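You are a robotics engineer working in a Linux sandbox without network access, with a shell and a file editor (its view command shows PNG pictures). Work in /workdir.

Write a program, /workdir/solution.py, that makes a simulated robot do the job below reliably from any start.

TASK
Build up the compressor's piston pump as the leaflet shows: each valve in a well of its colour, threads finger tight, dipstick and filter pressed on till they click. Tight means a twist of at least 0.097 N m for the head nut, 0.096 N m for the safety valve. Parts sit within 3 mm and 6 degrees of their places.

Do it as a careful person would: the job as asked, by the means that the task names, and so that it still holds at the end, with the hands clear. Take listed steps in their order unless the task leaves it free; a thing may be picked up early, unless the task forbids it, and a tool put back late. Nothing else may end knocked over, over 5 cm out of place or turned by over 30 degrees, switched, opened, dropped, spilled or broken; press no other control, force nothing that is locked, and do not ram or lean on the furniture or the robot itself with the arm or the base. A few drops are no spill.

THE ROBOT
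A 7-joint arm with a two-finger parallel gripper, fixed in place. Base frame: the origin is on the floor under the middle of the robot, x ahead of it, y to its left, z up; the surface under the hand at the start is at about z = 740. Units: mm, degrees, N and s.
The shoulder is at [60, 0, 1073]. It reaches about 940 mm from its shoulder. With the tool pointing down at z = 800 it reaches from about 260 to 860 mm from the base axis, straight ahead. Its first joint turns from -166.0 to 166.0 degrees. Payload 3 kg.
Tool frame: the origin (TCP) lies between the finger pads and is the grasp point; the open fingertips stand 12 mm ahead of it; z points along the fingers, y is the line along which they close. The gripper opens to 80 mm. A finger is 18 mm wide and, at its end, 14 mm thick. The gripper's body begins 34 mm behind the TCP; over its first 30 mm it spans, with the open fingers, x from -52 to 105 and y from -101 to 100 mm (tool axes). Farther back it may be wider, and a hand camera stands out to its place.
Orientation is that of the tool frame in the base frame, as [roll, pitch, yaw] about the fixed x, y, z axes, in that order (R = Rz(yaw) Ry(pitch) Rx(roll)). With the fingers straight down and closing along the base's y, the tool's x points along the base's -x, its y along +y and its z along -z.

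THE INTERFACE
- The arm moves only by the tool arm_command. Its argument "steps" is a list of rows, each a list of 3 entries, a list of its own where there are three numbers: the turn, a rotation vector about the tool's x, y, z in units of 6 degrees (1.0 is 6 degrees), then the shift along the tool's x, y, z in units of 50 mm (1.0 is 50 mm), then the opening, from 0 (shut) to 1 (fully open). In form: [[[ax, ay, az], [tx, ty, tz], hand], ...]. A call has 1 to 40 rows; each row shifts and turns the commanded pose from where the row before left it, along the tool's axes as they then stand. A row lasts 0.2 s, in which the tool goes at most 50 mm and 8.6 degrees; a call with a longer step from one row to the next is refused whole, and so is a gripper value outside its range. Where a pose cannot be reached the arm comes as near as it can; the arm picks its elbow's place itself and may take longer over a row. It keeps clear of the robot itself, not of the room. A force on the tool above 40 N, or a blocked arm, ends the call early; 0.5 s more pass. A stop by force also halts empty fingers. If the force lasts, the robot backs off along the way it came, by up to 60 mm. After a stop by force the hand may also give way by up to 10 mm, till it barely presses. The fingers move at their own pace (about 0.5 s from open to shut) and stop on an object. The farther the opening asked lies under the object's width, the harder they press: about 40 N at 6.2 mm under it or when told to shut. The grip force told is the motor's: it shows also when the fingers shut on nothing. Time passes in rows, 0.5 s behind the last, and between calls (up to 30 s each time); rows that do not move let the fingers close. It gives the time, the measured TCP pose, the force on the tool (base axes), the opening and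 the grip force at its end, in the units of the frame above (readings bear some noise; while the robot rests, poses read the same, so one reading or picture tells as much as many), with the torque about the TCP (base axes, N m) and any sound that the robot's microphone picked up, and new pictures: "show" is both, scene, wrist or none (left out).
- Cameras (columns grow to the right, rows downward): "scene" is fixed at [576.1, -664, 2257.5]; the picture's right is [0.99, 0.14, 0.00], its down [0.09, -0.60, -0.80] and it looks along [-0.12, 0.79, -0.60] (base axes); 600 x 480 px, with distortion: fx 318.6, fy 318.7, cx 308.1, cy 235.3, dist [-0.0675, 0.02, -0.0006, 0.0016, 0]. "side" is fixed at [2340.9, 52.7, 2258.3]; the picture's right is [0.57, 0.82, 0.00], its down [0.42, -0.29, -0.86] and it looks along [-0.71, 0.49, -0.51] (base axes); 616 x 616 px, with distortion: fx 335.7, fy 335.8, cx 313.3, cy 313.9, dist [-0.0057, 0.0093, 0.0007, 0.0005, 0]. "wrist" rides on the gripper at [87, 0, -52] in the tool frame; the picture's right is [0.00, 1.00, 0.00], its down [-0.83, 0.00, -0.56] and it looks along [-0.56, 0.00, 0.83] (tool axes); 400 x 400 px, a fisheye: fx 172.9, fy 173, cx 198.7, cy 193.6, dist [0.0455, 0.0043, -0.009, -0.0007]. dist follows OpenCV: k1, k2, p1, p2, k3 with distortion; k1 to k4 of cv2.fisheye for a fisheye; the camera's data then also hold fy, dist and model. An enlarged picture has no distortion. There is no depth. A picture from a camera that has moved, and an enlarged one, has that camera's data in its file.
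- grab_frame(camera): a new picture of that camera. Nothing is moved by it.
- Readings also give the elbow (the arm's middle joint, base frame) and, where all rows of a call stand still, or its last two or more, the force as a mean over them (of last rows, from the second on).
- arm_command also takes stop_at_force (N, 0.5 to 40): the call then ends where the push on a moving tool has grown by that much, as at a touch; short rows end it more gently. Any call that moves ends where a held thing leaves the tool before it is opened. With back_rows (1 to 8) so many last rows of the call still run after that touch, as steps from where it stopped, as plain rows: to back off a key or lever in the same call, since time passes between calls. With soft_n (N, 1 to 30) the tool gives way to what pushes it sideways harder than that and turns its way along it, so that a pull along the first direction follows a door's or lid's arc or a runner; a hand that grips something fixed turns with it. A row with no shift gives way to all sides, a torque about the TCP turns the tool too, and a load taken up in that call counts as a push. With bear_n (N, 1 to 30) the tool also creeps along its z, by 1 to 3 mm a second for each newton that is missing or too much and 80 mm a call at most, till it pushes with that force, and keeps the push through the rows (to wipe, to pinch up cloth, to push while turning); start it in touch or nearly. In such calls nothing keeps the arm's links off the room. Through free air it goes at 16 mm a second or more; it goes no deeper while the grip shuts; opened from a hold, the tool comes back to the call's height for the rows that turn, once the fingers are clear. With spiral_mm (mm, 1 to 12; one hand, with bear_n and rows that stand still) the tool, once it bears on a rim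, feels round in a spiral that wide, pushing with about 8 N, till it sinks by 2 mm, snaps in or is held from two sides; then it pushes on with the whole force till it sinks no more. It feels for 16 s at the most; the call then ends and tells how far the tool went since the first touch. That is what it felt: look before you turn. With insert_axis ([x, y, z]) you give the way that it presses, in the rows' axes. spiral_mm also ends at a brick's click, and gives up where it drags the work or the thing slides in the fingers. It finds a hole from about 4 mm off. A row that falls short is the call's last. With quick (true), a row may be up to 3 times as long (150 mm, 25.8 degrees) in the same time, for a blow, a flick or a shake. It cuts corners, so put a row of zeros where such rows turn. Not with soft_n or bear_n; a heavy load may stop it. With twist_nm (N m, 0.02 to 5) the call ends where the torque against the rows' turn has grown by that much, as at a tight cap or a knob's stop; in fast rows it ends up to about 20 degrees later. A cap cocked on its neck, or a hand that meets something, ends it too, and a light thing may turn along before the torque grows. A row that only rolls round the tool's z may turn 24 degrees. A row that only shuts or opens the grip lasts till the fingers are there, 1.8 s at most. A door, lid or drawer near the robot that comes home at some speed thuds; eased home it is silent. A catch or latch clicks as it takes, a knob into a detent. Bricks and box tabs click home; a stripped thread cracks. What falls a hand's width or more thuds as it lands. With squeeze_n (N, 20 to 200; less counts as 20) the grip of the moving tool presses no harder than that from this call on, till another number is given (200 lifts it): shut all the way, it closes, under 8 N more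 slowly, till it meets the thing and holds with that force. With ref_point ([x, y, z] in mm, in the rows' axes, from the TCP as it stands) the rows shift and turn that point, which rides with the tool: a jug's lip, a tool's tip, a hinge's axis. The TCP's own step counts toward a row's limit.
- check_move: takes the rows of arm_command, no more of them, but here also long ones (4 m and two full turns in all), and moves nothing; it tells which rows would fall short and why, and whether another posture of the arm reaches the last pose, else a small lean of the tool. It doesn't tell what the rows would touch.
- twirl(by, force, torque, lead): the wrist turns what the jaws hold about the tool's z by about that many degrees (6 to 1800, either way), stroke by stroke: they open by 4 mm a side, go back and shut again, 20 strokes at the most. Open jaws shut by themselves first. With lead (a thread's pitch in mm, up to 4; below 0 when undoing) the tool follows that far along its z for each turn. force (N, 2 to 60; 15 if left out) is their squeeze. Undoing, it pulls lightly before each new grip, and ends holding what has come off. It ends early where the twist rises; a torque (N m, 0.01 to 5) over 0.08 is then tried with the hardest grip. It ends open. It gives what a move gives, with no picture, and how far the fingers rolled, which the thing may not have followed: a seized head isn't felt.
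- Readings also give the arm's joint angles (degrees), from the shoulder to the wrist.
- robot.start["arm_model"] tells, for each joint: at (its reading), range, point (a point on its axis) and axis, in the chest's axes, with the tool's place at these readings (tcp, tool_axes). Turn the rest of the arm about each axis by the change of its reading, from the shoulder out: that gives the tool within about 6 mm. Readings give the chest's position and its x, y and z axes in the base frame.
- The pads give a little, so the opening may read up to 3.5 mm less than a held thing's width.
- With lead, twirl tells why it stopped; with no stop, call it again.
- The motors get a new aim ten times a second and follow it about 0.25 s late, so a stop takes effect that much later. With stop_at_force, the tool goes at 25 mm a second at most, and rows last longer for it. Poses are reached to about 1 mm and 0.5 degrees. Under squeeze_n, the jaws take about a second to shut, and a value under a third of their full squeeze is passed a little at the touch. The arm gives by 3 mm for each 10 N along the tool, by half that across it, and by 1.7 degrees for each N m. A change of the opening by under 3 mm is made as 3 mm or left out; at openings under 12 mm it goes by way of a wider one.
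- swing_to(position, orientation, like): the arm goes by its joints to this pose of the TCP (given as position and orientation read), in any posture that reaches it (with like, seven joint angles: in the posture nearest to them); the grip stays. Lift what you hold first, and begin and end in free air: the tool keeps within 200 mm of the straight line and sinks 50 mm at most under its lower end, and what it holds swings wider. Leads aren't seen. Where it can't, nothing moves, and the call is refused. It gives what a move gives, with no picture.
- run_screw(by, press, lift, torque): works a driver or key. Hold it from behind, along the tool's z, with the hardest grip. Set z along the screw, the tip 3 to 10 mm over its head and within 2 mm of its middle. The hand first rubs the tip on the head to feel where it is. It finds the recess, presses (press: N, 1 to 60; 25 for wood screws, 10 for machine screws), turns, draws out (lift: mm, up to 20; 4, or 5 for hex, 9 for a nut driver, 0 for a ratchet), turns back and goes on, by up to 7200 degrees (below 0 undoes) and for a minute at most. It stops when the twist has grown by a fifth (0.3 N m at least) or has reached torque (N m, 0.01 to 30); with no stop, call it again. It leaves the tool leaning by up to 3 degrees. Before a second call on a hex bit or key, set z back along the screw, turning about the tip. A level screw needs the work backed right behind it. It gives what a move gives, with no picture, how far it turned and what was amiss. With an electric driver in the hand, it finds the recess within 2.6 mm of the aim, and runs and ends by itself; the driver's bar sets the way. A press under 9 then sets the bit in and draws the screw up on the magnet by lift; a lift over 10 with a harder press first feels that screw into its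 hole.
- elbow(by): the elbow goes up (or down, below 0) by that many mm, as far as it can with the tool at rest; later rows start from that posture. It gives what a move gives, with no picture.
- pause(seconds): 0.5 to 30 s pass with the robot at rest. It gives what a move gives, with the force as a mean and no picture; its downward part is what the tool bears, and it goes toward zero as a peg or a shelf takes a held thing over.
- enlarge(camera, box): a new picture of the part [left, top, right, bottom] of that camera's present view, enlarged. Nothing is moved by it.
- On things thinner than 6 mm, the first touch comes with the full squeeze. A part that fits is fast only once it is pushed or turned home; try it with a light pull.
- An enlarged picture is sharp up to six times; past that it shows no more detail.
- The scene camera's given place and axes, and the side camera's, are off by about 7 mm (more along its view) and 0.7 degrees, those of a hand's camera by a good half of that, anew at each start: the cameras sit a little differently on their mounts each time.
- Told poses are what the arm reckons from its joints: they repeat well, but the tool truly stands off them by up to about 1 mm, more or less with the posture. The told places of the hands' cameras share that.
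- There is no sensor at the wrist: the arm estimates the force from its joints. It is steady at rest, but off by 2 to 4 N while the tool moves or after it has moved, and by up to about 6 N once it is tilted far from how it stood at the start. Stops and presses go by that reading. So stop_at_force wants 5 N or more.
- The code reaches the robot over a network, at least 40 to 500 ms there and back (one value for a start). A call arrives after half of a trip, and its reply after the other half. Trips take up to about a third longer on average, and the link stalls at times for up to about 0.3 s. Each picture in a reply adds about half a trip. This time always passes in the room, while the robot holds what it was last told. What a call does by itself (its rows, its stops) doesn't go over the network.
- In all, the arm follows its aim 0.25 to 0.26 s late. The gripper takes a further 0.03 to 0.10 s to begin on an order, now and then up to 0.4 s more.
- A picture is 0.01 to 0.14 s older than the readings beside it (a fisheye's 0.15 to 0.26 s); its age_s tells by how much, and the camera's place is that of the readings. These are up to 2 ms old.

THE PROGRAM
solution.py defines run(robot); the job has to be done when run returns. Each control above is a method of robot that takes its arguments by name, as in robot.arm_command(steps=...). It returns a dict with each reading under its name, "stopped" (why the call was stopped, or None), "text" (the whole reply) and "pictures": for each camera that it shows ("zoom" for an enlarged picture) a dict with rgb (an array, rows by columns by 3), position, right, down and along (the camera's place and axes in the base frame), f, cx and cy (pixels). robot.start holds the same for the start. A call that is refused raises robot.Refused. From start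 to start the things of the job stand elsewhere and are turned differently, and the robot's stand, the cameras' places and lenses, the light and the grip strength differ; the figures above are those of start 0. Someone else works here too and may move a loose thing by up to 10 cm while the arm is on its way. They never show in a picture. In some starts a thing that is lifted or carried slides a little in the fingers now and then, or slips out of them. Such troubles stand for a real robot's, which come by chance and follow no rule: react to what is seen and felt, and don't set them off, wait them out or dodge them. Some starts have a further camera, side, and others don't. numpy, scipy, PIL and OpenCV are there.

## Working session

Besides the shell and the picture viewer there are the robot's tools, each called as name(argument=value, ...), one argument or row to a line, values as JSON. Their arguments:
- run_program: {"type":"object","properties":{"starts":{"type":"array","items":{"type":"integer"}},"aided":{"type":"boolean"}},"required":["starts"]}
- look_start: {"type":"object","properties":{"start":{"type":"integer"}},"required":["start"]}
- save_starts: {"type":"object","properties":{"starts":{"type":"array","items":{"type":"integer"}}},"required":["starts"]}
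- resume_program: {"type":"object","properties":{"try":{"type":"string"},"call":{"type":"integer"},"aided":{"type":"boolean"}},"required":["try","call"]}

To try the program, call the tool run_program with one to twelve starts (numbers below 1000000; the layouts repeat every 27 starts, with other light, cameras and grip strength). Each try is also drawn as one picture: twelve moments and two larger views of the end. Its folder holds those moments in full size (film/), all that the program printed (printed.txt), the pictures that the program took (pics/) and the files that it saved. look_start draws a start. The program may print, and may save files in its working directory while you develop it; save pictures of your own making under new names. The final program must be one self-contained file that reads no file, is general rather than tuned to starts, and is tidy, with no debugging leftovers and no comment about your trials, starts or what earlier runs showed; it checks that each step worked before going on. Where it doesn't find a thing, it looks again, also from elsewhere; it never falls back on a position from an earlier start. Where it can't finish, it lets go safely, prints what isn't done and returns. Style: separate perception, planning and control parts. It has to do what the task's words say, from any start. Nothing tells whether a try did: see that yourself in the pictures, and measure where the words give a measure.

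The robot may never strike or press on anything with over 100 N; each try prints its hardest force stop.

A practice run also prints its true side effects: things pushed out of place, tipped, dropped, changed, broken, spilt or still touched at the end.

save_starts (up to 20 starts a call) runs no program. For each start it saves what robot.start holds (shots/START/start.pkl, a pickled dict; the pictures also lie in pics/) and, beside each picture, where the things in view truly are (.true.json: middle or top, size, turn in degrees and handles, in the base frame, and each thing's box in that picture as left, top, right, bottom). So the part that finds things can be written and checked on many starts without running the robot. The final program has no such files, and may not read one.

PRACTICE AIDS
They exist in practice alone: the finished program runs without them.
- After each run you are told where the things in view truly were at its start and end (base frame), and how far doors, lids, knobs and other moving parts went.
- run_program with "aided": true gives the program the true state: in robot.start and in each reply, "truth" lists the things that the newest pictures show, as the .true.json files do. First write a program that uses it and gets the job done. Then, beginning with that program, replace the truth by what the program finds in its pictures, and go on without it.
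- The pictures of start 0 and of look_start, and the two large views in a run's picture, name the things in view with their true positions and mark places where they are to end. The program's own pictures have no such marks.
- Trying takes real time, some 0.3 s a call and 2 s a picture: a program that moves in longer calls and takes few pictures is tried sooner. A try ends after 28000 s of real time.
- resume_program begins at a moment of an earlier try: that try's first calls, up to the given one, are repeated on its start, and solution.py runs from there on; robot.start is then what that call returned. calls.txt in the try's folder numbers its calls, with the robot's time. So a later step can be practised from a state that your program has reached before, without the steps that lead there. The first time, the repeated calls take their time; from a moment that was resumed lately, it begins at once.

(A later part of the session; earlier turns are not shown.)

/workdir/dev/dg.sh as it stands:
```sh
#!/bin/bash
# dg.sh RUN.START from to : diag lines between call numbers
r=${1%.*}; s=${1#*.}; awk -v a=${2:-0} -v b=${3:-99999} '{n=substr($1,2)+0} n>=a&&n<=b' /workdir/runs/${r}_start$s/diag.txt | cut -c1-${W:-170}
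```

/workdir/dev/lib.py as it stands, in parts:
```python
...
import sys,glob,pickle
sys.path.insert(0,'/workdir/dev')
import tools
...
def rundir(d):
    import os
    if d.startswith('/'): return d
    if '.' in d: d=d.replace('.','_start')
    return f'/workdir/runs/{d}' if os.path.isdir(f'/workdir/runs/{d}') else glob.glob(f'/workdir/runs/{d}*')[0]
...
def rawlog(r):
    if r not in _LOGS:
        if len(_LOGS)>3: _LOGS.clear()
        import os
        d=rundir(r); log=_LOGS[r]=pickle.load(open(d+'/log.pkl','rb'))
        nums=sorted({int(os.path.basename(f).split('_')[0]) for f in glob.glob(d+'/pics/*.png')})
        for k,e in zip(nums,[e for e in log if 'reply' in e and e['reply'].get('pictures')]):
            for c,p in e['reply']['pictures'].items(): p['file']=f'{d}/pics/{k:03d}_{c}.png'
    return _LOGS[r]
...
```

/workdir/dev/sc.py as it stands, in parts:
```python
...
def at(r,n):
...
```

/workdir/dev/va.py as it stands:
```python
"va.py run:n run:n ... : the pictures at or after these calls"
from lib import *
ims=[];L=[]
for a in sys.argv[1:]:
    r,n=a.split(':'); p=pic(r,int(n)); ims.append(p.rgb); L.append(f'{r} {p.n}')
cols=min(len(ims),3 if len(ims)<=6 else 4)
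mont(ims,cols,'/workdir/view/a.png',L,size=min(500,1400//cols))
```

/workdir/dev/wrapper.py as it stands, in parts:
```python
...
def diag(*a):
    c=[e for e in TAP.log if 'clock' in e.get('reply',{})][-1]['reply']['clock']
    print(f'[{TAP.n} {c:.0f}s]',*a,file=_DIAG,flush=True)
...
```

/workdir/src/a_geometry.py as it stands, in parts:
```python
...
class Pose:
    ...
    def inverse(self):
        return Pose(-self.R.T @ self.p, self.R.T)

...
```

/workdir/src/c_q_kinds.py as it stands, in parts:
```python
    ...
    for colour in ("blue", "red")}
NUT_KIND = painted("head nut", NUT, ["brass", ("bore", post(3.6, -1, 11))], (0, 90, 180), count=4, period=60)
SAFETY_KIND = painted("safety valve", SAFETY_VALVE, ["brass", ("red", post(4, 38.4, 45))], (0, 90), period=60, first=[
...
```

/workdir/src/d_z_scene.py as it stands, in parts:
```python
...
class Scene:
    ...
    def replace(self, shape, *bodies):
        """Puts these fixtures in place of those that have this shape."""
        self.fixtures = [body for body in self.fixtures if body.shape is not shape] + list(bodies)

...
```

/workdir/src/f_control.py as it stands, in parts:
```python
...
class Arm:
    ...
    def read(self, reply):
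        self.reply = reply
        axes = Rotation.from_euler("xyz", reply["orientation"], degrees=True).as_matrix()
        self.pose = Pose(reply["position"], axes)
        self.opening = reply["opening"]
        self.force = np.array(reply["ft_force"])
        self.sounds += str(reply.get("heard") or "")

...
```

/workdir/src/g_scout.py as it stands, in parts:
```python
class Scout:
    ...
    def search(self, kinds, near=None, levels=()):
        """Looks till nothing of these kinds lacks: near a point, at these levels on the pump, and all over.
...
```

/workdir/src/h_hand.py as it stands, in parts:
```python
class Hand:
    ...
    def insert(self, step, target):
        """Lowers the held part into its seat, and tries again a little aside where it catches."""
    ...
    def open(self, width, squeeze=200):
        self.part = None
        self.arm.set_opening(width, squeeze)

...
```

View /workdir/runs/050_start65/film.png

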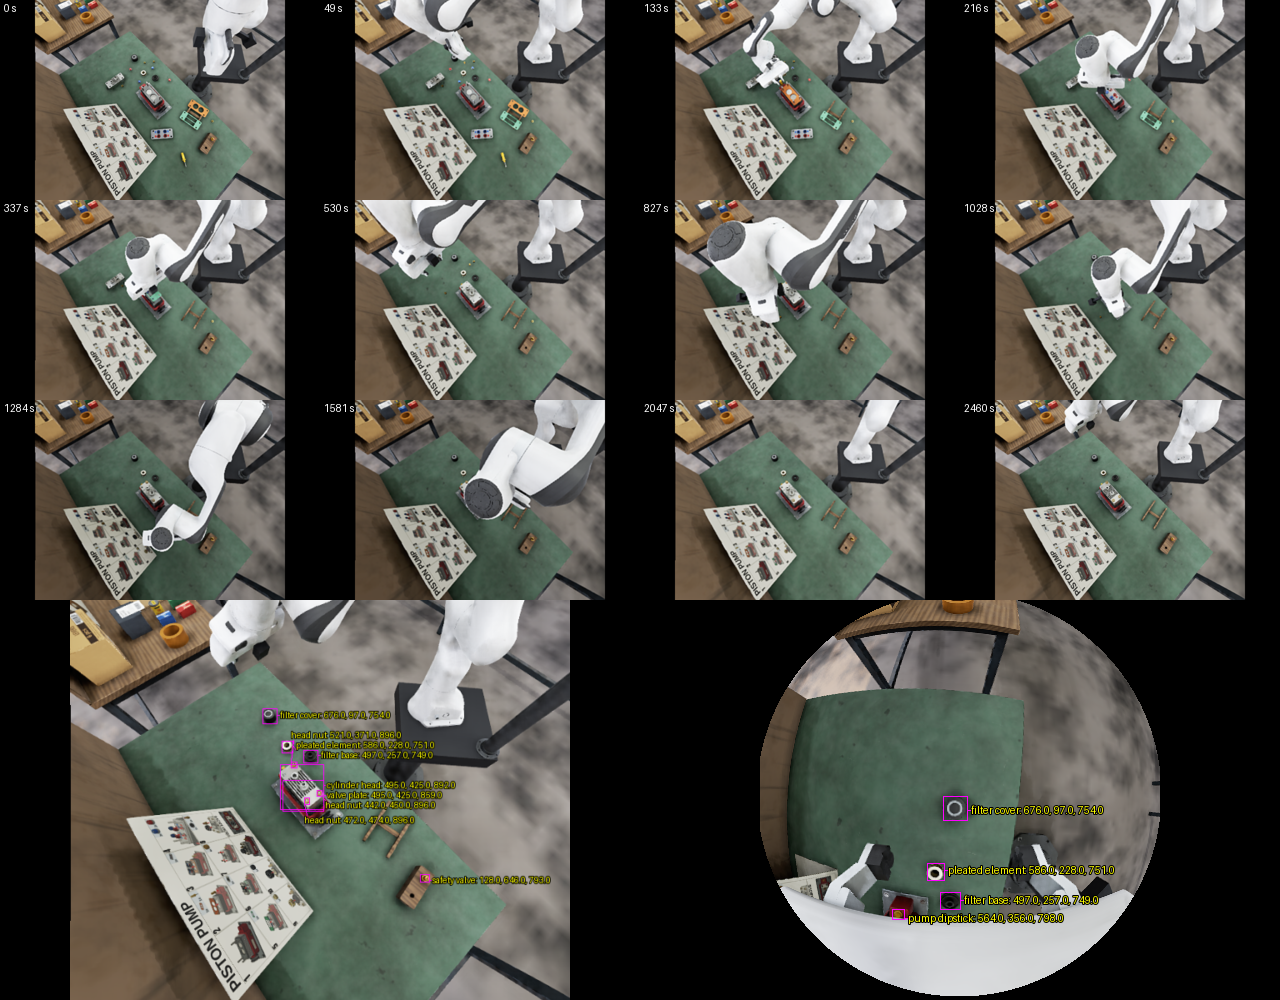

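```bash
cd /workdir/dev; cat > /tmp/t1.py <<'E'
import sys,pickle; sys.path.insert(0,'/workdir/dev')
from lib import *
log=pickle.load(open(rundir('050.65')+'/log.pkl','rb')); seen={}
for n,e in enumerate(log):
    for t in (e.get('reply') or {}).get('truth') or []:
        if t['name']=='head nut' and n>385:
            k=tuple(np.round(np.array(t['centre'])/15).astype(int)); seen.setdefault(k,[n,n,t['centre']])[1]=n
for v in seen.values(): print(v)
for n in (390,391,392): print(n,log[n]['name'] if 'name' in log[n] else list(log[n]), (log[n].get('reply') or {}).get('text','')[:500].replace('\n',' '))
E
timeout 300 python /tmp/t1.py; cat lib.py | sed -n 20,60p
```

```text
[386, 1174, [521.0, 371.0, 896.0]]
[386, 390, [522.0, 115.0, 745.0]]
[386, 474, [551.0, 145.0, 746.0]]
[386, 454, [692.0, 389.0, 745.0]]
[391, 391, [133.0, 153.0, 57.0]]
[392, 1117, [113.0, 127.0, 52.0]]
[455, 548, [560.0, 547.0, 747.0]]
[475, 476, [551.0, 145.0, 758.0]]
[477, 477, [551.0, 145.0, 1025.0]]
[478, 478, [563.0, 135.0, 1029.0]]
[479, 479, [563.0, 135.0, 794.0]]
[480, 481, [564.0, 135.0, 756.0]]
[482, 504, [560.0, 135.0, 745.0]]
[505, 505, [356.0, 414.0, 926.0]]
[506, 507, [472.0, 473.0, 925.0]]
[508, 511, [472.0, 474.0, 915.0]]
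[512, 1167, [472.0, 474.0, 904.0]]
[549, 568, [587.0, 591.0, 746.0]]
[569, 588, [563.0, 596.0, 745.0]]
[589, 592, [561.0, 595.0, 745.0]]
[593, 615, [410.0, 654.0, 745.0]]
[616, 618, [443.0, 451.0, 928.0]]
[619, 622, [442.0, 451.0, 915.0]]
[623, 1174, [442.0, 451.0, 904.0]]
390 check_move every row is in reach
391 arm_command clock: 700.8 position: [366.0, 367.3, 936.6] orientation: [179.9, -0.1, -14.8] ft_force: [0.8, 1.2, -3.2] ft_torque: [-0.23, 0.12, -0.05] opening: 0.0 finger_force: 33.1 joint angles: [-1.3, 0.3, 51.5, 140.6, -0.5, 39.3, -114.7] elbow: [113.9, 63.1, 1389.1] joints allow a turn about the tool's z of: [230.0, -90.0] chest position: [0.1, -0.0, 1072.8] chest axes: [[1.0, 0.0, 0.0001], [0.0, 1.0, 0.0], [-0.0001, 0.0, 1.0]] heard: thud, thud stopped in row 33: the held thing left the tool; the comman
392 arm_command clock: 702.2 position: [366.1, 367.4, 936.2] orientation: [179.9, 0.0, -14.8] ft_force: [0.5, 0.7, -2.6] mean force: [0.65, 0.67, -2.71] ft_torque: [-0.12, 0.07, -0.01] opening: 19.0 finger_force: 0.1 joint angles: [-1.3, 0.4, 51.5, 140.6, -0.5, 39.2, -114.6] elbow: [115.0, 63.1, 1389.1] joints allow a turn about the tool's z of: [230.0, -90.0] chest position: [0.2, -0.0, 1072.8] chest axes: [[1.0, 0.0, 0.0], [0.0, 1.0, 0.0], [0.0, 0.0, 1.0]]
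        for u,v in pic.project(b.pose@s.edges[:,:3]):
            cv2.circle(im,(int(round((u+.5)*k-.5)),int(round((v+.5)*k-.5))),1,col,-1)
    return im
def rect(pic,pose,w,h,res):
    xs=(np.arange(int(w/res))+.5)*res-w/2; ys=h/2-(np.arange(int(h/res))+.5)*res
    a,b=np.meshgrid(xs,ys); uv=pic.project(pose@np.stack([a,b,0*a],-1)).astype(np.float32)
    return cv2.remap(pic.rgb,uv[...,0],uv[...,1],cv2.INTER_CUBIC)
def fitshape(build,x0,pose,pics,spread=(9,9,0,0,0,0),others=(),fixed=(),reaches=(1.5,1,.7,.5,.5,.4),sag=.4):
    "build(**params)->Shape; fits params, pose and a small shift of each picture"
    names=[k for k in x0 if k not in fixed]; x={k:v+(0 if k in fixed else .00137*(i+1)**1.3) for i,(k,v) in enumerate(x0.items())}; free=np.flatnonzero(spread)
    sags=np.zeros((len(pics),3)); nf=len(free); nn=len(names)
    for reach in reaches:
        sh=build(**x); J=[];E=[]
        for n,p in enumerate(pics):
            ps=pose.shifted(sags[n])
            eye=ps.inverse()@p.camera.p; all_=sh.edges_from(eye); mask=p.shows(ps@all_[:,:3],[Body(sh,ps),*others])
            S=Sight(p,Body(sh,ps),others); pl=p.camera.inverse()@ps
            if len(S.edges)<5: continue
            S.search(pl,reach); e=S.errors(pl); cols=np.zeros((len(e),nf+nn+sags.size))
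            for c,i in enumerate(free): cols[:,c]=(S.errors(pl.nudged(np.eye(6)[i]*1e-3))-e)/1e-3
            for i in range(3): cols[:,nf+nn+3*n+i]=(S.errors(p.camera.inverse()@ps.shifted(np.eye(3)[i]*1e-3))-e)/1e-3
            for c,k in enumerate(names):
                for h in(1e-5,-1e-5):
                    ed=build(**{**x,k:x[k]+h}).edges_from(eye)
                    if len(ed)==len(mask): break
                S.edges=ed[mask]; cols[:,nf+c]=(S.errors(pl)-e)/h
            J.append(cols); E.append(e)
        J=np.vstack(J);E=np.concatenate(E); d=np.zeros(J.shape[1])
        pr=np.r_[np.full(nf+nn,.5),np.full(sags.size,9/sag**2)]; cur=np.r_[np.zeros(nf+nn),sags.ravel()]
        for _ in range(8):
            w=1/(1+((E+J@d)/max(.6,reach))**2); H=(J.T*w)@J+np.diag(pr); d=-np.linalg.solve(H,(J.T*w)@E+pr*cur)
        st=np.zeros(6); st[free]=d[:nf]; pose=pose.nudged(st); sags+=d[nf+nn:].reshape(-1,3)
        for k,v in zip(names,d[nf:]): x[k]+=v
    sd=np.sqrt(np.diag(np.linalg.inv(H)))[nf:]
    print('pose',pose.p,round(pose.yaw,2),'med',round(float(np.median(abs(E))),2),'sag',abs(sags).max(0),'\n   ',' '.join(f'{k}={x[k]:.2f}({s:.2f})' for k,s in zip(names,sd)))
    return build(**x),[pose.shifted(s) for s in sags]
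def runpics(d,mount=None):
    "the run's enlarged pictures as Pictures, with tags"
    log=loadrun(rundir(d)); out=[]
    for n,e in enumerate(log):
        if 'pic' in e:
```

```bash
cd /workdir/dev; cat > drops.py <<'E'
import re,glob,numpy as np
rows=[]
num=r'\[\s*(-?[\d.]+)[, ]+\s*(-?[\d.]+)[, ]+\s*(-?[\d.]+)\s*\]'
for f in sorted(glob.glob('/workdir/runs/0[345]*_start*/diag.txt')):
    L=open(f).read().split('\n'); kind=None
    for i,l in enumerate(L):
        m=re.search(r'\] ([A-Z ]+) (direct|MOVE)',l)
        if m: kind=m.group(1).lower()
        if '!! carry Lost' in l and kind:
            m=None
            for j in range(i,min(i+3,len(L))):
                m=re.search(r'lost at '+num+' pump frame '+num,L[j])
                if m: break
            if not m: continue
            v=np.array(m.groups(),float); end=None
            for l2 in L[j+1:]:
                if 'searched' in l2: break
                s=re.search(r"stray "+kind+r" ([\d.]+) "+num+r".*'true', "+num,l2)
                if s:
                    a=np.array(s.groups(),float)
                    if np.linalg.norm(a[1:4]-a[4:7])<8 and a[0]>.3: end=a[4:7]
            rows.append((kind,v[2]-740,v[3],v[4],np.nan if end is None else np.hypot(*(end-v[:3])[:2]),np.nan if end is None else end[2],f.split('/')[3],'inj' in l))
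for k in ('head nut','valve','safety','dipstick','element','cover','base'):
    R=[r for r in rows if k in r[0] and (k!='valve' or 'safety' not in r[0])]
    for lo,hi in ((0,60),(60,130),(130,400)):
        d=[r for r in R if lo<=r[1]<hi]
        print(k,lo,len(d),'nat',sum(not r[7] for r in d),sorted(int(r[4]) for r in d if r[4]==r[4]),'none:',[(r[6][:3]+'.'+r[6].split('start')[1],int(r[2]),int(r[3])) for r in d if r[4]!=r[4]])
E
python drops.py | cut -c1-420; python - <<'E'
import sys; sys.path.insert(0,'/workdir/dev')
from sc import *
for r,n in (('050.65',283),('050.78',84),('050.95',100),('050.74',100),('050.73',100)):
    sc,pl,st=at(r,n); P=sc.pump.pose
    b=cv2.morphologyEx(sc.bench,cv2.MORPH_CLOSE,np.ones((35,35))); ys,xs=np.nonzero(b); pts=P.inverse()@np.c_[(xs-500)*2.5,(ys-500)*2.5,0*xs]
    print(r,np.percentile(pts[:,0],[.3,99.7]),np.percentile(pts[:,1],[.5,99.5]))
E
```

```text
head nut 0 23 nat 3 [3, 10, 11, 11, 13, 17, 20, 22, 23, 24, 25, 27, 29, 34, 38, 38, 39, 42, 43, 44, 44, 44, 45] none: []
head nut 60 21 nat 7 [1, 1, 2, 2, 2, 2, 3, 3, 6, 6, 10, 11, 11, 12, 22, 28, 31, 35, 36, 37, 75] none: []
head nut 130 52 nat 21 [0, 0, 0, 0, 0, 0, 0, 1, 1, 1, 1, 1, 1, 2, 2, 11, 13, 15, 19, 20, 22, 22, 25, 29, 30, 30, 30, 30, 31, 31, 31, 33, 34, 35, 36, 37, 41, 41, 53, 67, 85, 92, 94, 96, 113, 194, 216, 230] none: [('045.32', -59, -26), ('049.59', -58, 31), ('049.63', 67, -21), ('050.65', -51, -132)]
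valve 0 48 nat 18 [10, 16, 23, 25, 26, 27, 27, 28, 29, 29, 30, 30, 33, 35, 37, 37, 37, 37, 38, 39, 41, 42, 42, 42, 42, 42, 42, 43, 43, 43, 43, 44, 44, 44, 44, 45, 45, 45, 46, 46, 47, 52, 52, 70, 71, 73, 73, 75] none: []
valve 60 25 nat 2 [0, 1, 4, 6, 12, 13, 13, 14, 15, 15, 17, 18, 26, 29, 34, 36, 37, 37, 38, 44, 46, 46, 58, 113] none: [('049.41', 122, 134)]
valve 130 59 nat 9 [1, 1, 2, 2, 6, 10, 10, 11, 12, 14, 15, 16, 18, 22, 25, 27, 28, 29, 31, 32, 33, 34, 35, 36, 36, 37, 42, 42, 43, 44, 45, 46, 46, 47, 52, 64, 78, 81, 83, 87, 96, 113, 140, 163, 167, 199, 205, 210] none: [('039.4', 0, -2), ('043.20', -21, 14), ('045.38', -20, -82), ('045.45', -21, 11), ('046.35', 21, 12), ('046.37', 1, 0), ('046.48', 19, -10), ('046.52', 19, -114), ('049.50', -21, -36), ('049.59', 20,
safety 0 4 nat 2 [17, 30, 45, 51] none: []
safety 60 3 nat 1 [28, 29, 30] none: []
safety 130 15 nat 3 [10, 16, 25, 27, 39, 40, 40, 42, 44, 46, 55, 63, 71, 74, 189] none: []
dipstick 0 7 nat 1 [30, 36, 44, 45, 46, 46, 70] none: []
dipstick 60 11 nat 3 [2, 22, 29, 39, 46, 50, 92, 100, 111, 137] none: [('046.49', -328, -173)]
dipstick 130 11 nat 2 [22, 44, 47, 64, 65, 65, 106, 151, 159, 170, 417] none: []
element 0 4 nat 1 [43, 43, 47, 49] none: []
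element 60 3 nat 0 [12, 14, 28] none: []
element 130 8 nat 1 [1, 1, 3, 18, 30, 50, 100] none: [('043.17', -17, 1)]
cover 0 5 nat 0 [9, 10, 10, 22] none: [('046.57', 193, -98)]
cover 60 1 nat 0 [] none: [('043.7', 12, -160)]
cover 130 1 nat 0 [92] none: []
base 0 5 nat 0 [40, 40, 45, 46, 51] none: []
base 60 3 nat 0 [1, 16, 38] none: []
base 130 5 nat 0 [2, 8, 10, 39, 64] none: []
050.65 [-640.77  637.15] [-245.14  423.03]Traceback (most recent call last):
  File "<stdin>", line 4, in <module>
  File "/workdir/dev/sc.py", line 7, in at
    d=[v for e in log[:n+1] for k,v in e.get('tags',[]) if k=='scene'][-1]
      ~~~~~~~~~~~~~~~~~~~~~~~~~~~~~~~~~~~~~~~~~~~~~~~~~~~~~~~~~~~~~~~~^^^^
IndexError: list index out of range
```

```bash
cd /workdir; W=200 dev/dg.sh 050.78 0 150 | grep -v "seen\|doubt" | head -42; echo; W=200 dev/dg.sh 050.64 90 190 | grep -v "seen\|doubt" | head -60
```

```text
[19 24s]     pumpag ag=0.94 rev=0.72
[19 24s] pump True (array([672.14, 177.64, 852.75]), np.float64(-44.5)) mount [ 80.99   1.72 -50.05]
[24 30s]   block [322. 435. 761.] -25 []
[122 136s] searched; lacks [] cpu 22
[122 136s] moving filter base r 811 lean 6 [0. 0. 6.] w 49 roll 0 skew 0 rake 0 floor 1.5 cpu 1
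[125 151s]    !! take Trouble('it has to be taken another way')
[125 151s] moving filter base r 814 lean 6 [0. 0. 6.] w 49 roll 0 skew 0 rake 0 floor 1.5 cpu 1
[133 167s]       held [-0.1 -0.2 -7.2  0.1 -0.2  0.9] 0.70 lag [ 0.9 -0.9 -0.1] F [ 1.  1. -1.] 
[133 167s]     took ag 0.70 off [-0.2 -0.4  0. ] op 48.8
[133 167s]     way (18, [26, 32, 32, 32, 32, 32]) cpu 0.7
[135 174s]     carried; q [-20.2, 48.3, 8.5, 94.0, -3.6, 34.3, -42.1]
[139 181s]     set down [ 740. -144.  741.] tilt 0
[139 181s] moving filter element r 879 lean 36 [-8.  0. 19.] w 36 roll -15 skew 0 rake 0 floor 1.5 cpu 16
[147 212s]    !! look_at_held Trouble('it cannot be made out between the fingers')
[147 212s]     way (45, [36, 84, 92, 97, 194, 196, 195, 195, 195, 112, 112, 53, 53, 49, 42]) cpu 1.0
[150 228s]     carried; q [27.7, 50.2, 28.8, 107.8, 46.6, -14.1, -68.5]

[91 100s]     carried; q [32.1, 51.3, 5.8, 85.6, -12.9, 47.3, -45.1]
[95 106s]     set down [622. 409. 740.] tilt 0
[95 106s] COPPER GASKET direct r 536 lean 0 [0. 0. 7.] w 56 roll 0 skew 0 rake 0 floor -6.0 cpu 0
[103 120s]       held [-0.   0.1  0.5  0.1 -0.3  0. ] 0.91 lag [0.  1.2 0.3] F [ 0. -2. -2.] 
[103 120s]     took ag 0.91 off [0.4 0.1 0. ] op 55.8
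[103 120s]     way (25, [32, 45, 45, 53, 89, 189, 189, 183, 183]) cpu 0.6
[105 128s]     carried; q [62.6, 15.7, -3.4, 121.3, 1.5, 43.1, -77.0]
[107 129s]       held [-0.   0.2  0.4  0.2 -0.2 -0.1] 0.85 lag [0.1 0.4 1.2] F [ 0. -1. -1.] 
[109 131s]       held [-0.1  0.1  0.4  0.2 -0.2 -0. ] 0.87 lag [-1.   0.2  0.4] F [-1. -0.  0.] 
[112 138s]       held [-0.   0.1  0.5  0.2 -0.6 -0. ] 0.93 lag [-0.3  0.   1.1] F [-0. -2.  0.] 
[112 138s]     in at [-0.   0.3  8.  -0.3  0.1  0.2]
[115 141s]     inspect off=[-0.13  0.39  0.1   0.32] agreement=0.93
[115 141s] DIPSTICK direct r 737 lean 95 [ 0.  0. 22.] w 14 roll 0 skew 0 rake 0 floor 1.5 cpu 0
[123 156s]       held [-5.3  0.  -0.7  0.3 -0.7  0.2] 0.64 lag [ 1.1 -0.9  0. ] F [-1. -0. -2.] 
[123 156s]     took ag 0.64 off [0.  0.6 0.2] op 13.0
[123 156s]     way (51, [25, 55, 51, 51, 54, 162, 201, 155, 135, 135, 142, 129, 129, 130, 130, 130, 130]) cpu 0.9
[126 170s]     carried; q [33.0, 63.3, -4.9, 73.1, 61.1, 126.1, 34.7]
[128 172s]       held [-5.4 -0.1 -0.8 -0.  -0.8  0.2] 0.58 lag [ 1.6 -0.8  0.1] F [ 2. -3.  3.] 
[130 173s]       held [-5.3 -0.1 -0.4  0.2 -0.5  0.8] 0.64 lag [ 1.3 -0.1  0.6] F [ 1. -4.  3.] 
[133 180s]       held [-5.2 -0.  -0.5  0.2 -0.6 -0.3] 0.71 lag [ 2.3 -0.7 -0.2] F [ 1. -2.  4.] 
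[133 180s]     in at [-0.  -0.2  1.5 -0.1 -0.1 -1.1]
[140 186s]     press clicked=1.0 depth=10.5
[143 189s]     inspect off=[-1.39 -0.32  0.67  0.57] agreement=0.76
[143 189s] VALVE PLATE direct r 728 lean 0 [ 0.  0. 14.] w 56 roll 0 skew 0 rake 0 floor 1.5 cpu 0
[151 204s]       held [ 0.2  0.1 -0.7 -0.4 -0.3  0.2] 0.89 lag [ 0.6 -0.   0.1] F [ 0. -1. -5.] 
[151 204s]     took ag 0.89 off [ 0.1 -0.2  0. ] op 55.8
[151 204s]     way (22, [26, 32, 102, 191, 192, 192, 192, 192]) cpu 0.4
[153 211s]     carried; q [63.0, 14.6, -3.8, 121.8, 1.9, 43.1, -76.5]
[155 213s]       held [ 0.1  0.1 -0.8 -0.3 -0.3  0.1] 0.77 lag [ 1.6 -0.1  1.5] F [-0. -1. -4.] 
[157 214s]       held [ 0.1  0.1 -0.8 -0.3 -0.3  0.1] 0.78 lag [ 1.2 -0.1  1.1] F [-2. -2. -5.] 
[160 222s]       held [-0.9  0.   4.  -0.5 -0.3  0.1] 0.80 lag [ 0.6 -0.2  0.5] F [ 0. -1. -3.] stopped in r
[163 227s]       held [-0.9  0.1  4.  -0.6 -0.3  0.1] 0.77 lag [ 0.9 -0.7 -0.1] F [ 2. -2. -4.] 
[165 229s]       held [-0.9  0.1  4.1 -0.6 -0.3  0.1] 0.78 lag [ 0.8 -0.3  0.1] F [ 1. -2. -4.] 
[168 236s]       held [-0.9  0.1  4.  -0.6 -0.3  0.1] 0.78 lag [ 0.7 -1.  -2.2] F [-0. -1.  1.] 
[171 241s]       held [-0.9  0.1  4.  -0.6 -0.4  0.1] 0.79 lag [ 1.   0.4 -0.3] F [-0. -1. -4.] 
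[173 243s]       held [-0.9  0.1  4.  -0.5 -0.4  0. ] 0.78 lag [ 1.1 -0.2  0. ] F [ 0. -1. -5.] 
[176 250s]       held [-0.9  0.1  4.  -0.4 -0.3  0.1] 0.78 lag [ 0.5 -0.1  0.6] F [-2. -2. -2.] stopped in r
[179 255s]       held [-1.   0.1  4.  -0.4 -0.4  0. ] 0.78 lag [ 0.4 -0.9  0.9] F [-1. -1. -1.] 
[181 257s]       held [-1.   0.1  4.  -0.4 -0.4  0. ] 0.78 lag [-0.2 -1.2  1. ] F [-0. -0. -2.] 
[184 264s]       held [-0.9  0.1  4.  -0.4 -0.3  0. ] 0.77 lag [-0.2 -1.2 -0.8] F [-0. -1.  3.] 
[187 269s]       held [-1.   0.1  4.  -0.2 -0.3  0. ] 0.77 lag [ 1.8 -1.5  1.6] F [-1. -1. -4.] 
[189 271s]       held [-1.   0.1  3.9 -0.2 -0.4 -0. ] 0.78 lag [ 0.8 -1.5  1.5] F [-2. -0. -3.] 
```

```bash
cd /workdir; W=200 dev/dg.sh 050.64 189 330 | grep -v "seen\|doubt" | head -64; cd dev; timeout 200 python va.py 050.64:157 050.64:160 050.64:176 050.78:145 050.78:147
```

```text
[189 271s]       held [-1.   0.1  3.9 -0.2 -0.4 -0. ] 0.78 lag [ 0.8 -1.5  1.5] F [-2. -0. -3.] 
[192 278s]       held [-0.9  0.1  4.  -0.2 -0.4  0.1] 0.77 lag [ 1.5 -2.2 -0.4] F [-1. -2.  1.] 
[195 283s]       held [-1.   0.1  3.9 -0.2 -0.3 -0. ] 0.78 lag [ 1.3 -1.4  1.5] F [ 0. -0. -4.] 
[197 285s]       held [-1.   0.1  4.  -0.2 -0.3 -0. ] 0.77 lag [ 1.4 -2.1  1.6] F [-1. -0. -5.] 
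[200 292s]       held [-0.9  0.1  4.  -0.1 -0.3 -0. ] 0.77 lag [ 1.4 -2.9 -0.6] F [-1.  0.  1.] 
[201 296s]    !! insert Trouble('it does not go into its seat')
[201 296s]     way (42, [199, 189, 189, 188, 133, 69, 69, 47, 46, 46, 46, 46, 46, 30]) cpu 0.7
[204 308s]     carried; q [95.1, 49.0, 4.0, 91.1, -0.6, 38.2, -51.6]
[208 314s]     set down [-49. 687. 743.] tilt 3
[208 314s] VALVE PLATE direct r 695 lean 0 [ 0.  0. 14.] w 56 roll 0 skew 0 rake 0 floor 1.5 cpu 0
[212 320s]    !! take Missing('it is not where it was')
[212 320s]    lost at [-49. 686. 748.] pump frame [-420. -149. -104.]
[218 327s]   stray valve plate 0.00 [-291.   491.3  744.8] tilt 180 ('true', [-49.0, 687.0, 745.0], 0)
[219 327s]   stray valve plate 0.10 [-243.3  701.5  744.8] tilt 0 ('true', [-49.0, 687.0, 745.0], 0)
[220 327s]   stray valve plate 0.01 [-288.9  487.   744.8] tilt 180 ('true', [-49.0, 687.0, 745.0], 0)
[227 360s]   stray valve plate 0.67 [-48.9 686.9 744.8] tilt 0 ('true', [-49.0, 687.0, 745.0], 0)
[227 360s] searched; lacks [] cpu 10
[227 360s] VALVE PLATE direct r 695 lean 0 [ 0.  0. 14.] w 56 roll 0 skew 0 rake 0 floor 1.5 cpu 0
[235 380s]       held [ 0.1  0.1 -0.2 -0.1 -0.1 -0.1] 0.83 lag [-0.5  0.8  0.7] F [ 1. -2. -8.] 
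[235 380s]     took ag 0.83 off [-0.8 -0.1  0. ] op 55.8
[235 380s]     way (47, [25, 32, 47, 47, 47, 43, 31, 51, 111, 171, 191, 191, 191, 191, 191, 191]) cpu 0.6
[237 382s]    !! carry Lost('it slipped out of the fingers')
[238 384s]    lost at [ -5. 692. 775.] pump frame [-393. -114.  -77.]
[244 391s]   stray valve plate 0.01 [-257.7  488.2  744.8] tilt 180 ('true', [-42.0, 690.0, 745.0], 0)
[245 391s]   stray valve plate 0.12 [-146.4  602.1  744.8] tilt 180 ('true', [-42.0, 690.0, 745.0], 0)
[246 391s]   stray valve plate 0.11 [-146.8  602.6  744.8] tilt 180 ('true', [-42.0, 690.0, 745.0], 0)
[253 423s]   stray valve plate 0.66 [-41.9 690.3 744.8] tilt 0 ('true', [-42.0, 690.0, 745.0], 0)
[253 423s] searched; lacks [] cpu 9
[253 423s] VALVE PLATE direct r 698 lean 0 [ 0.  0. 14.] w 56 roll 0 skew 0 rake 0 floor 1.5 cpu 0
[261 441s]       held [-0.6  0.1  0.   0.1 -0.1 -0.1] 0.83 lag [-0.8  0.5  1.4] F [ 0. -1. -7.] 
[261 441s]     took ag 0.83 off [-0.2 -0.1  0. ] op 55.8
[261 441s]     way (46, [26, 31, 47, 47, 47, 31, 31, 71, 131, 191, 191, 191, 191, 191, 191, 191]) cpu 0.5
[264 453s]     carried; q [67.2, 15.3, -8.2, 120.5, 2.8, 44.6, -77.7]
[266 454s]       held [-0.6  0.1 -0.1  0.3 -0.1 -0.1] 0.77 lag [-0.6 -1.1 -0.4] F [ 0. -2. -4.] 
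[268 456s]       held [-0.7  0.1 -0.1  0.3 -0.1 -0.1] 0.79 lag [-0.2 -1.7  0. ] F [ 2. -2. -4.] 
[271 463s]       held [-0.6  0.1 -0.1  0.2 -0.2 -0. ] 0.80 lag [-0.5 -1.2 -0.2] F [-0.  0. -3.] 
[271 463s]     in at [ 0.4 -0.1  0.5 -0.   0.   0. ]
[274 467s]     inspect off=[ 0.14 -0.26 -0.23  0.07] agreement=0.76
[274 467s] BLUE VALVE direct r 455 lean 0 [ 0.   0.  19.5] w 17 roll 0 skew 0 rake 0 floor 1.5 cpu 1
[282 481s]       held [-1.  -0.   1.   0.  -0.3  0.2] 0.87 lag [ 0.1 -1.6  0.1] F [ 0. -2. -4.] 
[282 481s]     took ag 0.87 off [1.2 0.2 0. ] op 15.5
[282 481s]     way (20, [31, 86, 104, 155, 171, 171, 171]) cpu 0.4
[284 487s]     carried; q [51.3, 18.3, 6.1, 119.7, -3.1, 42.1, -45.3]
[285 487s]     host off=[ 0.24 -0.1   0.36] agreement=0.85
[287 489s]       held [-1.1 -0.   1.1  0.4 -0.3  0.2] 0.91 lag [ 0.4 -0.4  0.6] F [-0. -0.  0.] 
[289 490s]       held [-1.  -0.   1.   0.4 -0.3 -0.6] 0.91 lag [ 0.  -0.7  0.9] F [ 0. -0. -0.] 
[292 494s]       held [-1.  -0.   1.   0.3 -0.4 -0.1] 0.87 lag [ 0.3 -0.8  0.3] F [ 1. -0.  0.] 
[292 494s]     in at [-0.3 -0.7  0.8 -0.   0.   0.6]
[295 498s]     inspect off=[-0.29  0.6  -0.52  0.17] agreement=0.96
[295 498s] BLUE VALVE direct r 402 lean 0 [ 0.   0.  19.5] w 17 roll 0 skew 0 rake 0 floor 1.5 cpu 1
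[303 511s]       held [-1.4 -0.   1.7  0.2 -0.3  0.3] 0.92 lag [-0.7 -0.6  0.4] F [ 1. -1. -4.] 
[303 511s]     took ag 0.92 off [1.9 0.3 0. ] op 15.8
[303 511s]     way (41, [31, 39, 39, 61, 55, 37, 37, 54, 108, 162, 162, 162, 162, 162]) cpu 0.7
[306 522s]     carried; q [44.1, 21.8, 17.4, 117.2, -10.2, 42.4, -36.6]
[307 522s]     host off=[ 0.51 -0.12  0.27] agreement=0.83
[309 524s]       held [-1.5 -0.1  1.8 -0.4 -0.2 -0.4] 0.89 lag [-0.9 -0.6  1.5] F [ 0. -2. -0.] 
[311 525s]       held [-1.6 -0.   1.9  0.3 -0.1 -0.6] 0.89 lag [-1.  -0.3  1.9] F [ 1. -2. -1.] 
[314 529s]       held [-1.6  0.3  1.9  1.2 -0.2 -0.5] 0.80 lag [-1.4 -0.5  1.2] F [ 0. -1.  3.] 
[314 529s]     in at [-0.7 -0.5  0.7  1.1 -0.3  0.2]
[317 532s]     inspect off=[ 0.18  0.85 -0.73  0.42] agreement=0.92
[317 532s] RED VALVE direct r 471 lean 0 [ 0.   0.  19.5] w 17 roll 0 skew 0 rake 0 floor 1.5 cpu 0
[325 547s]       held [-0.9 -0.2  0.5 -0.2 -0.5  0.1] 0.88 lag [-1.1  0.8 -0.7] F [-1. -1. -2.] 
[325 547s]     took ag 0.88 off [1.2 0.4 0. ] op 15.5
[325 547s]     way (42, [30, 62, 62, 75, 69, 37, 37, 36, 74, 132, 189, 189, 189, 189]) cpu 0.6
```

View /workdir/view/a.png

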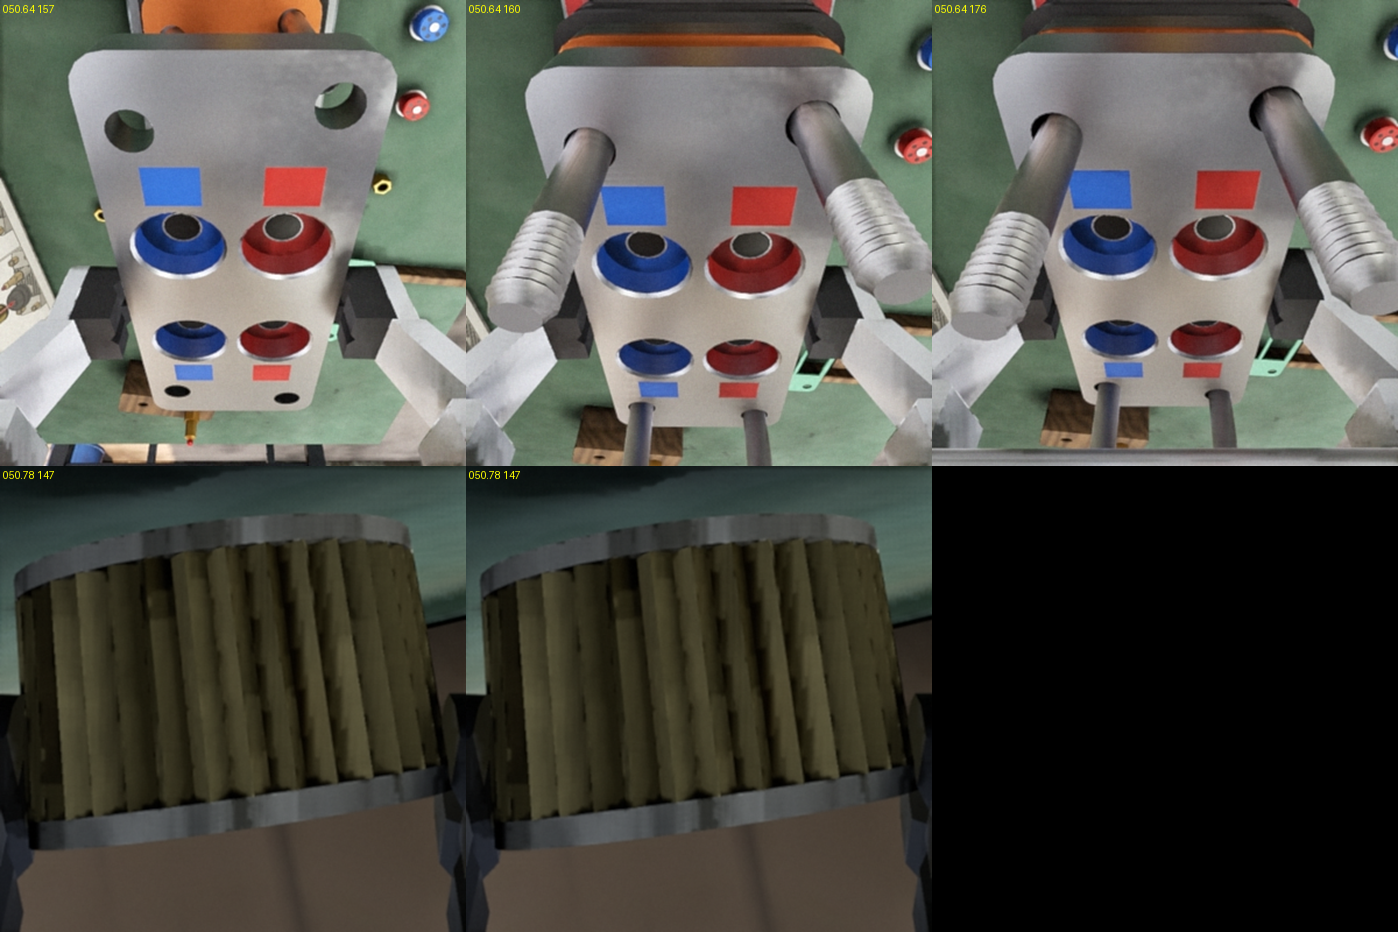

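```bash
cd /workdir/dev; cat > /tmp/t1.py <<'E'
import sys,pickle; sys.path.insert(0,'/workdir/dev')
from lib import *
log=pickle.load(open(rundir('050.64')+'/log.pkl','rb'))
for n in [*range(150,178),*range(266,275)]:
    r=log[n].get('reply') or {}
    T=[(t['centre'],t.get('tilt')) for t in r.get('truth') or [] if t['name']=='valve plate']
    print(n,log[n].get('name'),r.get('position'),r.get('orientation'),r.get('ft_force'),(r.get('stopped') or '')[:70],T)
E
timeout 300 python /tmp/t1.py | cut -c1-230
```

```text
150 arm_command [208.2, 712.4, 766.4] [-179.8, 0.3, -19.7] [0.3, -0.8, -5.1]  [([209.0, 713.0, 757.0], 0)]
151 enlarge None None None  [([209.0, 713.0, 757.0], 0)]
152 check_move None None None  [([209.0, 713.0, 757.0], 0)]
153 arm_command [352.2, 494.3, 930.9] [-179.5, 0.5, -45.5] [0.9, -0.5, -5.0]  [([353.0, 494.0, 921.0], 0)]
154 arm_command [352.1, 494.9, 923.9] [-179.5, 0.5, -45.5] [-0.1, -1.3, -4.0]  [([353.0, 495.0, 914.0], 0)]
155 enlarge None None None  [([353.0, 495.0, 914.0], 0)]
156 arm_command [354.2, 494.9, 920.2] [-179.9, 0.5, -45.0] [-1.9, -1.8, -5.4]  [([355.0, 495.0, 910.0], 0)]
157 enlarge None None None  [([355.0, 495.0, 910.0], 0)]
158 arm_command [353.8, 494.7, 911.8] [-179.9, 0.5, -45.0] [-0.6, -0.3, -5.0]  [([354.0, 494.0, 902.0], 0)]
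159 arm_command [353.8, 494.4, 868.7] [-179.9, 0.5, -45.0] [0.0, -1.4, -3.4] stopped in row 20: the force on the tool changed by as much as was ask [([354.0, 495.0, 864.0], 1)]
160 enlarge None None None  [([354.0, 495.0, 864.0], 1)]
161 arm_command [353.4, 494.8, 940.9] [-179.9, 0.5, -45.0] [-0.2, -1.0, -6.5]  [([353.0, 495.0, 936.0], 1)]
162 arm_command [353.6, 494.7, 920.9] [-179.4, 0.4, -45.0] [1.5, -2.0, -4.3]  [([353.0, 495.0, 916.0], 0)]
163 enlarge None None None  [([353.0, 495.0, 916.0], 0)]
164 arm_command [354.7, 493.6, 914.6] [-179.4, 0.4, -45.0] [1.2, -2.4, -3.6]  [([354.0, 494.0, 910.0], 0)]
165 enlarge None None None  [([354.0, 494.0, 910.0], 0)]
166 arm_command [354.5, 494.0, 906.9] [-179.9, 0.5, -45.0] [0.7, -2.1, -3.9]  [([354.0, 495.0, 902.0], 1)]
167 arm_command [354.8, 494.7, 865.7] [179.9, 0.4, -45.1] [-0.2, -1.4, 1.2]  [([354.0, 495.0, 861.0], 1)]
168 enlarge None None None  [([354.0, 495.0, 861.0], 1)]
169 arm_command [354.7, 493.8, 938.5] [-179.9, 0.5, -45.0] [0.3, -0.8, -6.7]  [([354.0, 494.0, 933.0], 0)]
170 arm_command [354.3, 493.8, 921.0] [-179.5, 0.4, -45.0] [-0.1, -1.1, -4.3]  [([354.0, 494.0, 916.0], 0)]
171 enlarge None None None  [([354.0, 494.0, 916.0], 0)]
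172 arm_command [355.4, 494.8, 914.2] [-179.5, 0.4, -45.0] [0.4, -1.2, -4.7]  [([355.0, 495.0, 909.0], 0)]
173 enlarge None None None  [([355.0, 495.0, 909.0], 0)]
174 arm_command [354.8, 494.6, 908.4] [-179.5, 0.4, -45.0] [-0.9, -2.0, -0.6]  [([355.0, 495.0, 903.0], 0)]
175 arm_command [354.8, 494.5, 866.1] [-179.6, 0.4, -45.0] [-2.3, -1.8, -1.8] stopped in row 19: the force on the tool changed by as much as was ask [([354.0, 495.0, 861.0], 0)]
176 enlarge None None None  [([354.0, 495.0, 861.0], 0)]
177 arm_command [354.8, 495.5, 939.7] [-179.5, 0.4, -45.0] [-1.1, -1.2, -5.3]  [([354.0, 496.0, 935.0], 0)]
266 enlarge None None None  [([355.0, 496.0, 916.0], 0)]
267 arm_command [354.0, 494.8, 918.8] [179.9, 0.2, -44.9] [1.6, -1.7, -4.3]  [([354.0, 495.0, 910.0], 0)]
268 enlarge None None None  [([354.0, 495.0, 910.0], 0)]
269 arm_command [354.6, 494.2, 911.0] [179.8, 0.3, -44.9] [-1.4, -1.4, -4.3]  [([354.0, 494.0, 902.0], 0)]
270 arm_command [354.3, 494.0, 867.8] [179.8, 0.2, -45.0] [-0.2, 0.0, -3.4]  [([354.0, 494.0, 859.0], 0)]
271 enlarge None None None  [([354.0, 494.0, 859.0], 0)]
272 arm_command [354.3, 493.9, 867.8] [179.8, 0.2, -45.0] [0.0, -0.2, -0.5]  [([354.0, 494.0, 859.0], 0)]
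273 arm_command [354.1, 493.9, 923.1] [179.8, 0.2, -45.0] [0.4, -1.1, -1.8]  [([354.0, 494.0, 859.0], 0)]
274 enlarge None None None  [([354.0, 494.0, 859.0], 0)]
```

```bash
cd /workdir/dev; cat > ags.py <<'E'
import re,glob,numpy as np,collections,sys
A=collections.defaultdict(list); H=collections.defaultdict(list)
for f in sorted(sum((glob.glob(f'/workdir/runs/{r}_start*/diag.txt') for r in sys.argv[1:]),[])):
    L=open(f).read().split('\n'); kind=None
    for i,l in enumerate(L):
        m=re.search(r'\] ([A-Z ]+) (direct|MOVE)',l) or re.search(r'\] moving ([a-z ]+) r ',l)
        if m: kind=m.group(1).lower()
        m=re.search(r'took ag ([\d.]+)',l)
        if m: A[kind].append(float(m.group(1)))
        m=re.search(r'held \[.*?\] ([\d.]+) lag',l)
        if m: H[kind].append(float(m.group(1)))
        if 'not where it was' in l and '!!' in l:
            lost=re.search(r'lost at (\[.*?\])',L[i+1]); found=None
            for l2 in L[i+2:]:
                if 'searched' in l2: break
                s=re.search(r'stray '+kind+r' ([\d.]+) (\[.*?\])',l2)
                if s and float(s.group(1))>.35: found=s.groups()
            print(f.split('/')[3],l[:12],kind,lost and lost.group(1),found)
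for k in A: print(k,len(A[k]),'take',np.percentile(A[k],[0,5,25,50]).round(2),'held',np.percentile(H[k],[0,2,25,50]).round(2))
E
python ags.py 050 041
```

```text
041_start16 [621 1368s]  filter cover [836.  99. 754.] ('0.61', '[889.   92.3 755.2]')
041_start22 [81 86s]     dipstick [290. 449. 750.] ('0.76', '[289.4 448.2 750.9]')
041_start22 [377 672s]   head nut [208. 464. 745.] ('0.73', '[174.8 398.2 746. ]')
041_start23 [102 126s]   head nut [474. 549. 745.] ('0.72', '[517.9 463.  745.9]')
041_start24 [202 272s]   valve plate [573. 416. 746.] ('0.71', '[494.7 437.7 745.7]')
041_start25 [280 525s]   red valve [622. 409. 748.] ('0.91', '[626.9 343.1 749.2]')
041_start26 [602 1240s]  head nut [222. 462. 747.] None
041_start26 [794 1635s]  head nut [202. 516. 747.] None
041_start26 [3123 6508s] head nut [197. 510. 747.] None
050_start64 [212 320s]   valve plate [-49. 686. 748.] ('0.67', '[-48.9 686.9 744.8]')
050_start65 [550 1064s]  head nut [562. 545. 748.] ('0.60', '[587.4 590.5 747. ]')
050_start71 [280 555s]   head nut [602. 176. 745.] ('0.58', '[569.  115.3 745.3]')
050_start74 [393 684s]   head nut [196. 453. 746.] ('0.74', '[146.9 377.8 747.2]')
050_start76 [81 86s]     dipstick [289. 448. 750.] ('0.70', '[289.  447.6 750.4]')
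050_start77 [183 341s]   blue valve [618. 305. 747.] ('0.74', '[527.6 303.4 748.8]')
050_start78 [158 246s]   filter cover [ 919. -136.  755.] ('0.69', '[ 917.8 -138.4  755.8]')
050_start78 [425 804s]   head nut [711. -26. 746.] ('0.63', '[635.7 -38.  746.4]')
050_start95 [563 1477s]  safety valve [505. 621. 793.] ('0.65', '[414.  608.8 749.1]')
blue valve 54 take [0.72 0.81 0.85 0.88] held [0.65 0.72 0.84 0.87]
cylinder head 26 take [0.58 0.74 0.77 0.8 ] held [0.58 0.66 0.76 0.79]
filter element 25 take [0.53 0.54 0.82 0.85] held [0.53 0.54 0.78 0.82]
copper gasket 23 take [0.85 0.88 0.9  0.91] held [0.81 0.83 0.87 0.89]
dipstick 34 take [0.61 0.65 0.69 0.76] held [0.56 0.58 0.64 0.7 ]
valve plate 32 take [0.73 0.77 0.8  0.83] held [0.69 0.73 0.76 0.78]
red valve 49 take [0.73 0.8  0.86 0.88] held [0.73 0.78 0.84 0.87]
head gasket 24 take [0.81 0.83 0.84 0.85] held [0.52 0.54 0.81 0.83]
head nut 124 take [0.26 0.42 0.49 0.55] held [0.26 0.42 0.5  0.55]
safety valve 26 take [0.47 0.49 0.52 0.78] held [0.42 0.48 0.53 0.6 ]
filter base 24 take [0.56 0.6  0.71 0.76] held [0.56 0.65 0.73 0.8 ]
filter cover 26 take [0.53 0.62 0.66 0.69] held [0.53 0.62 0.69 0.8 ]
```

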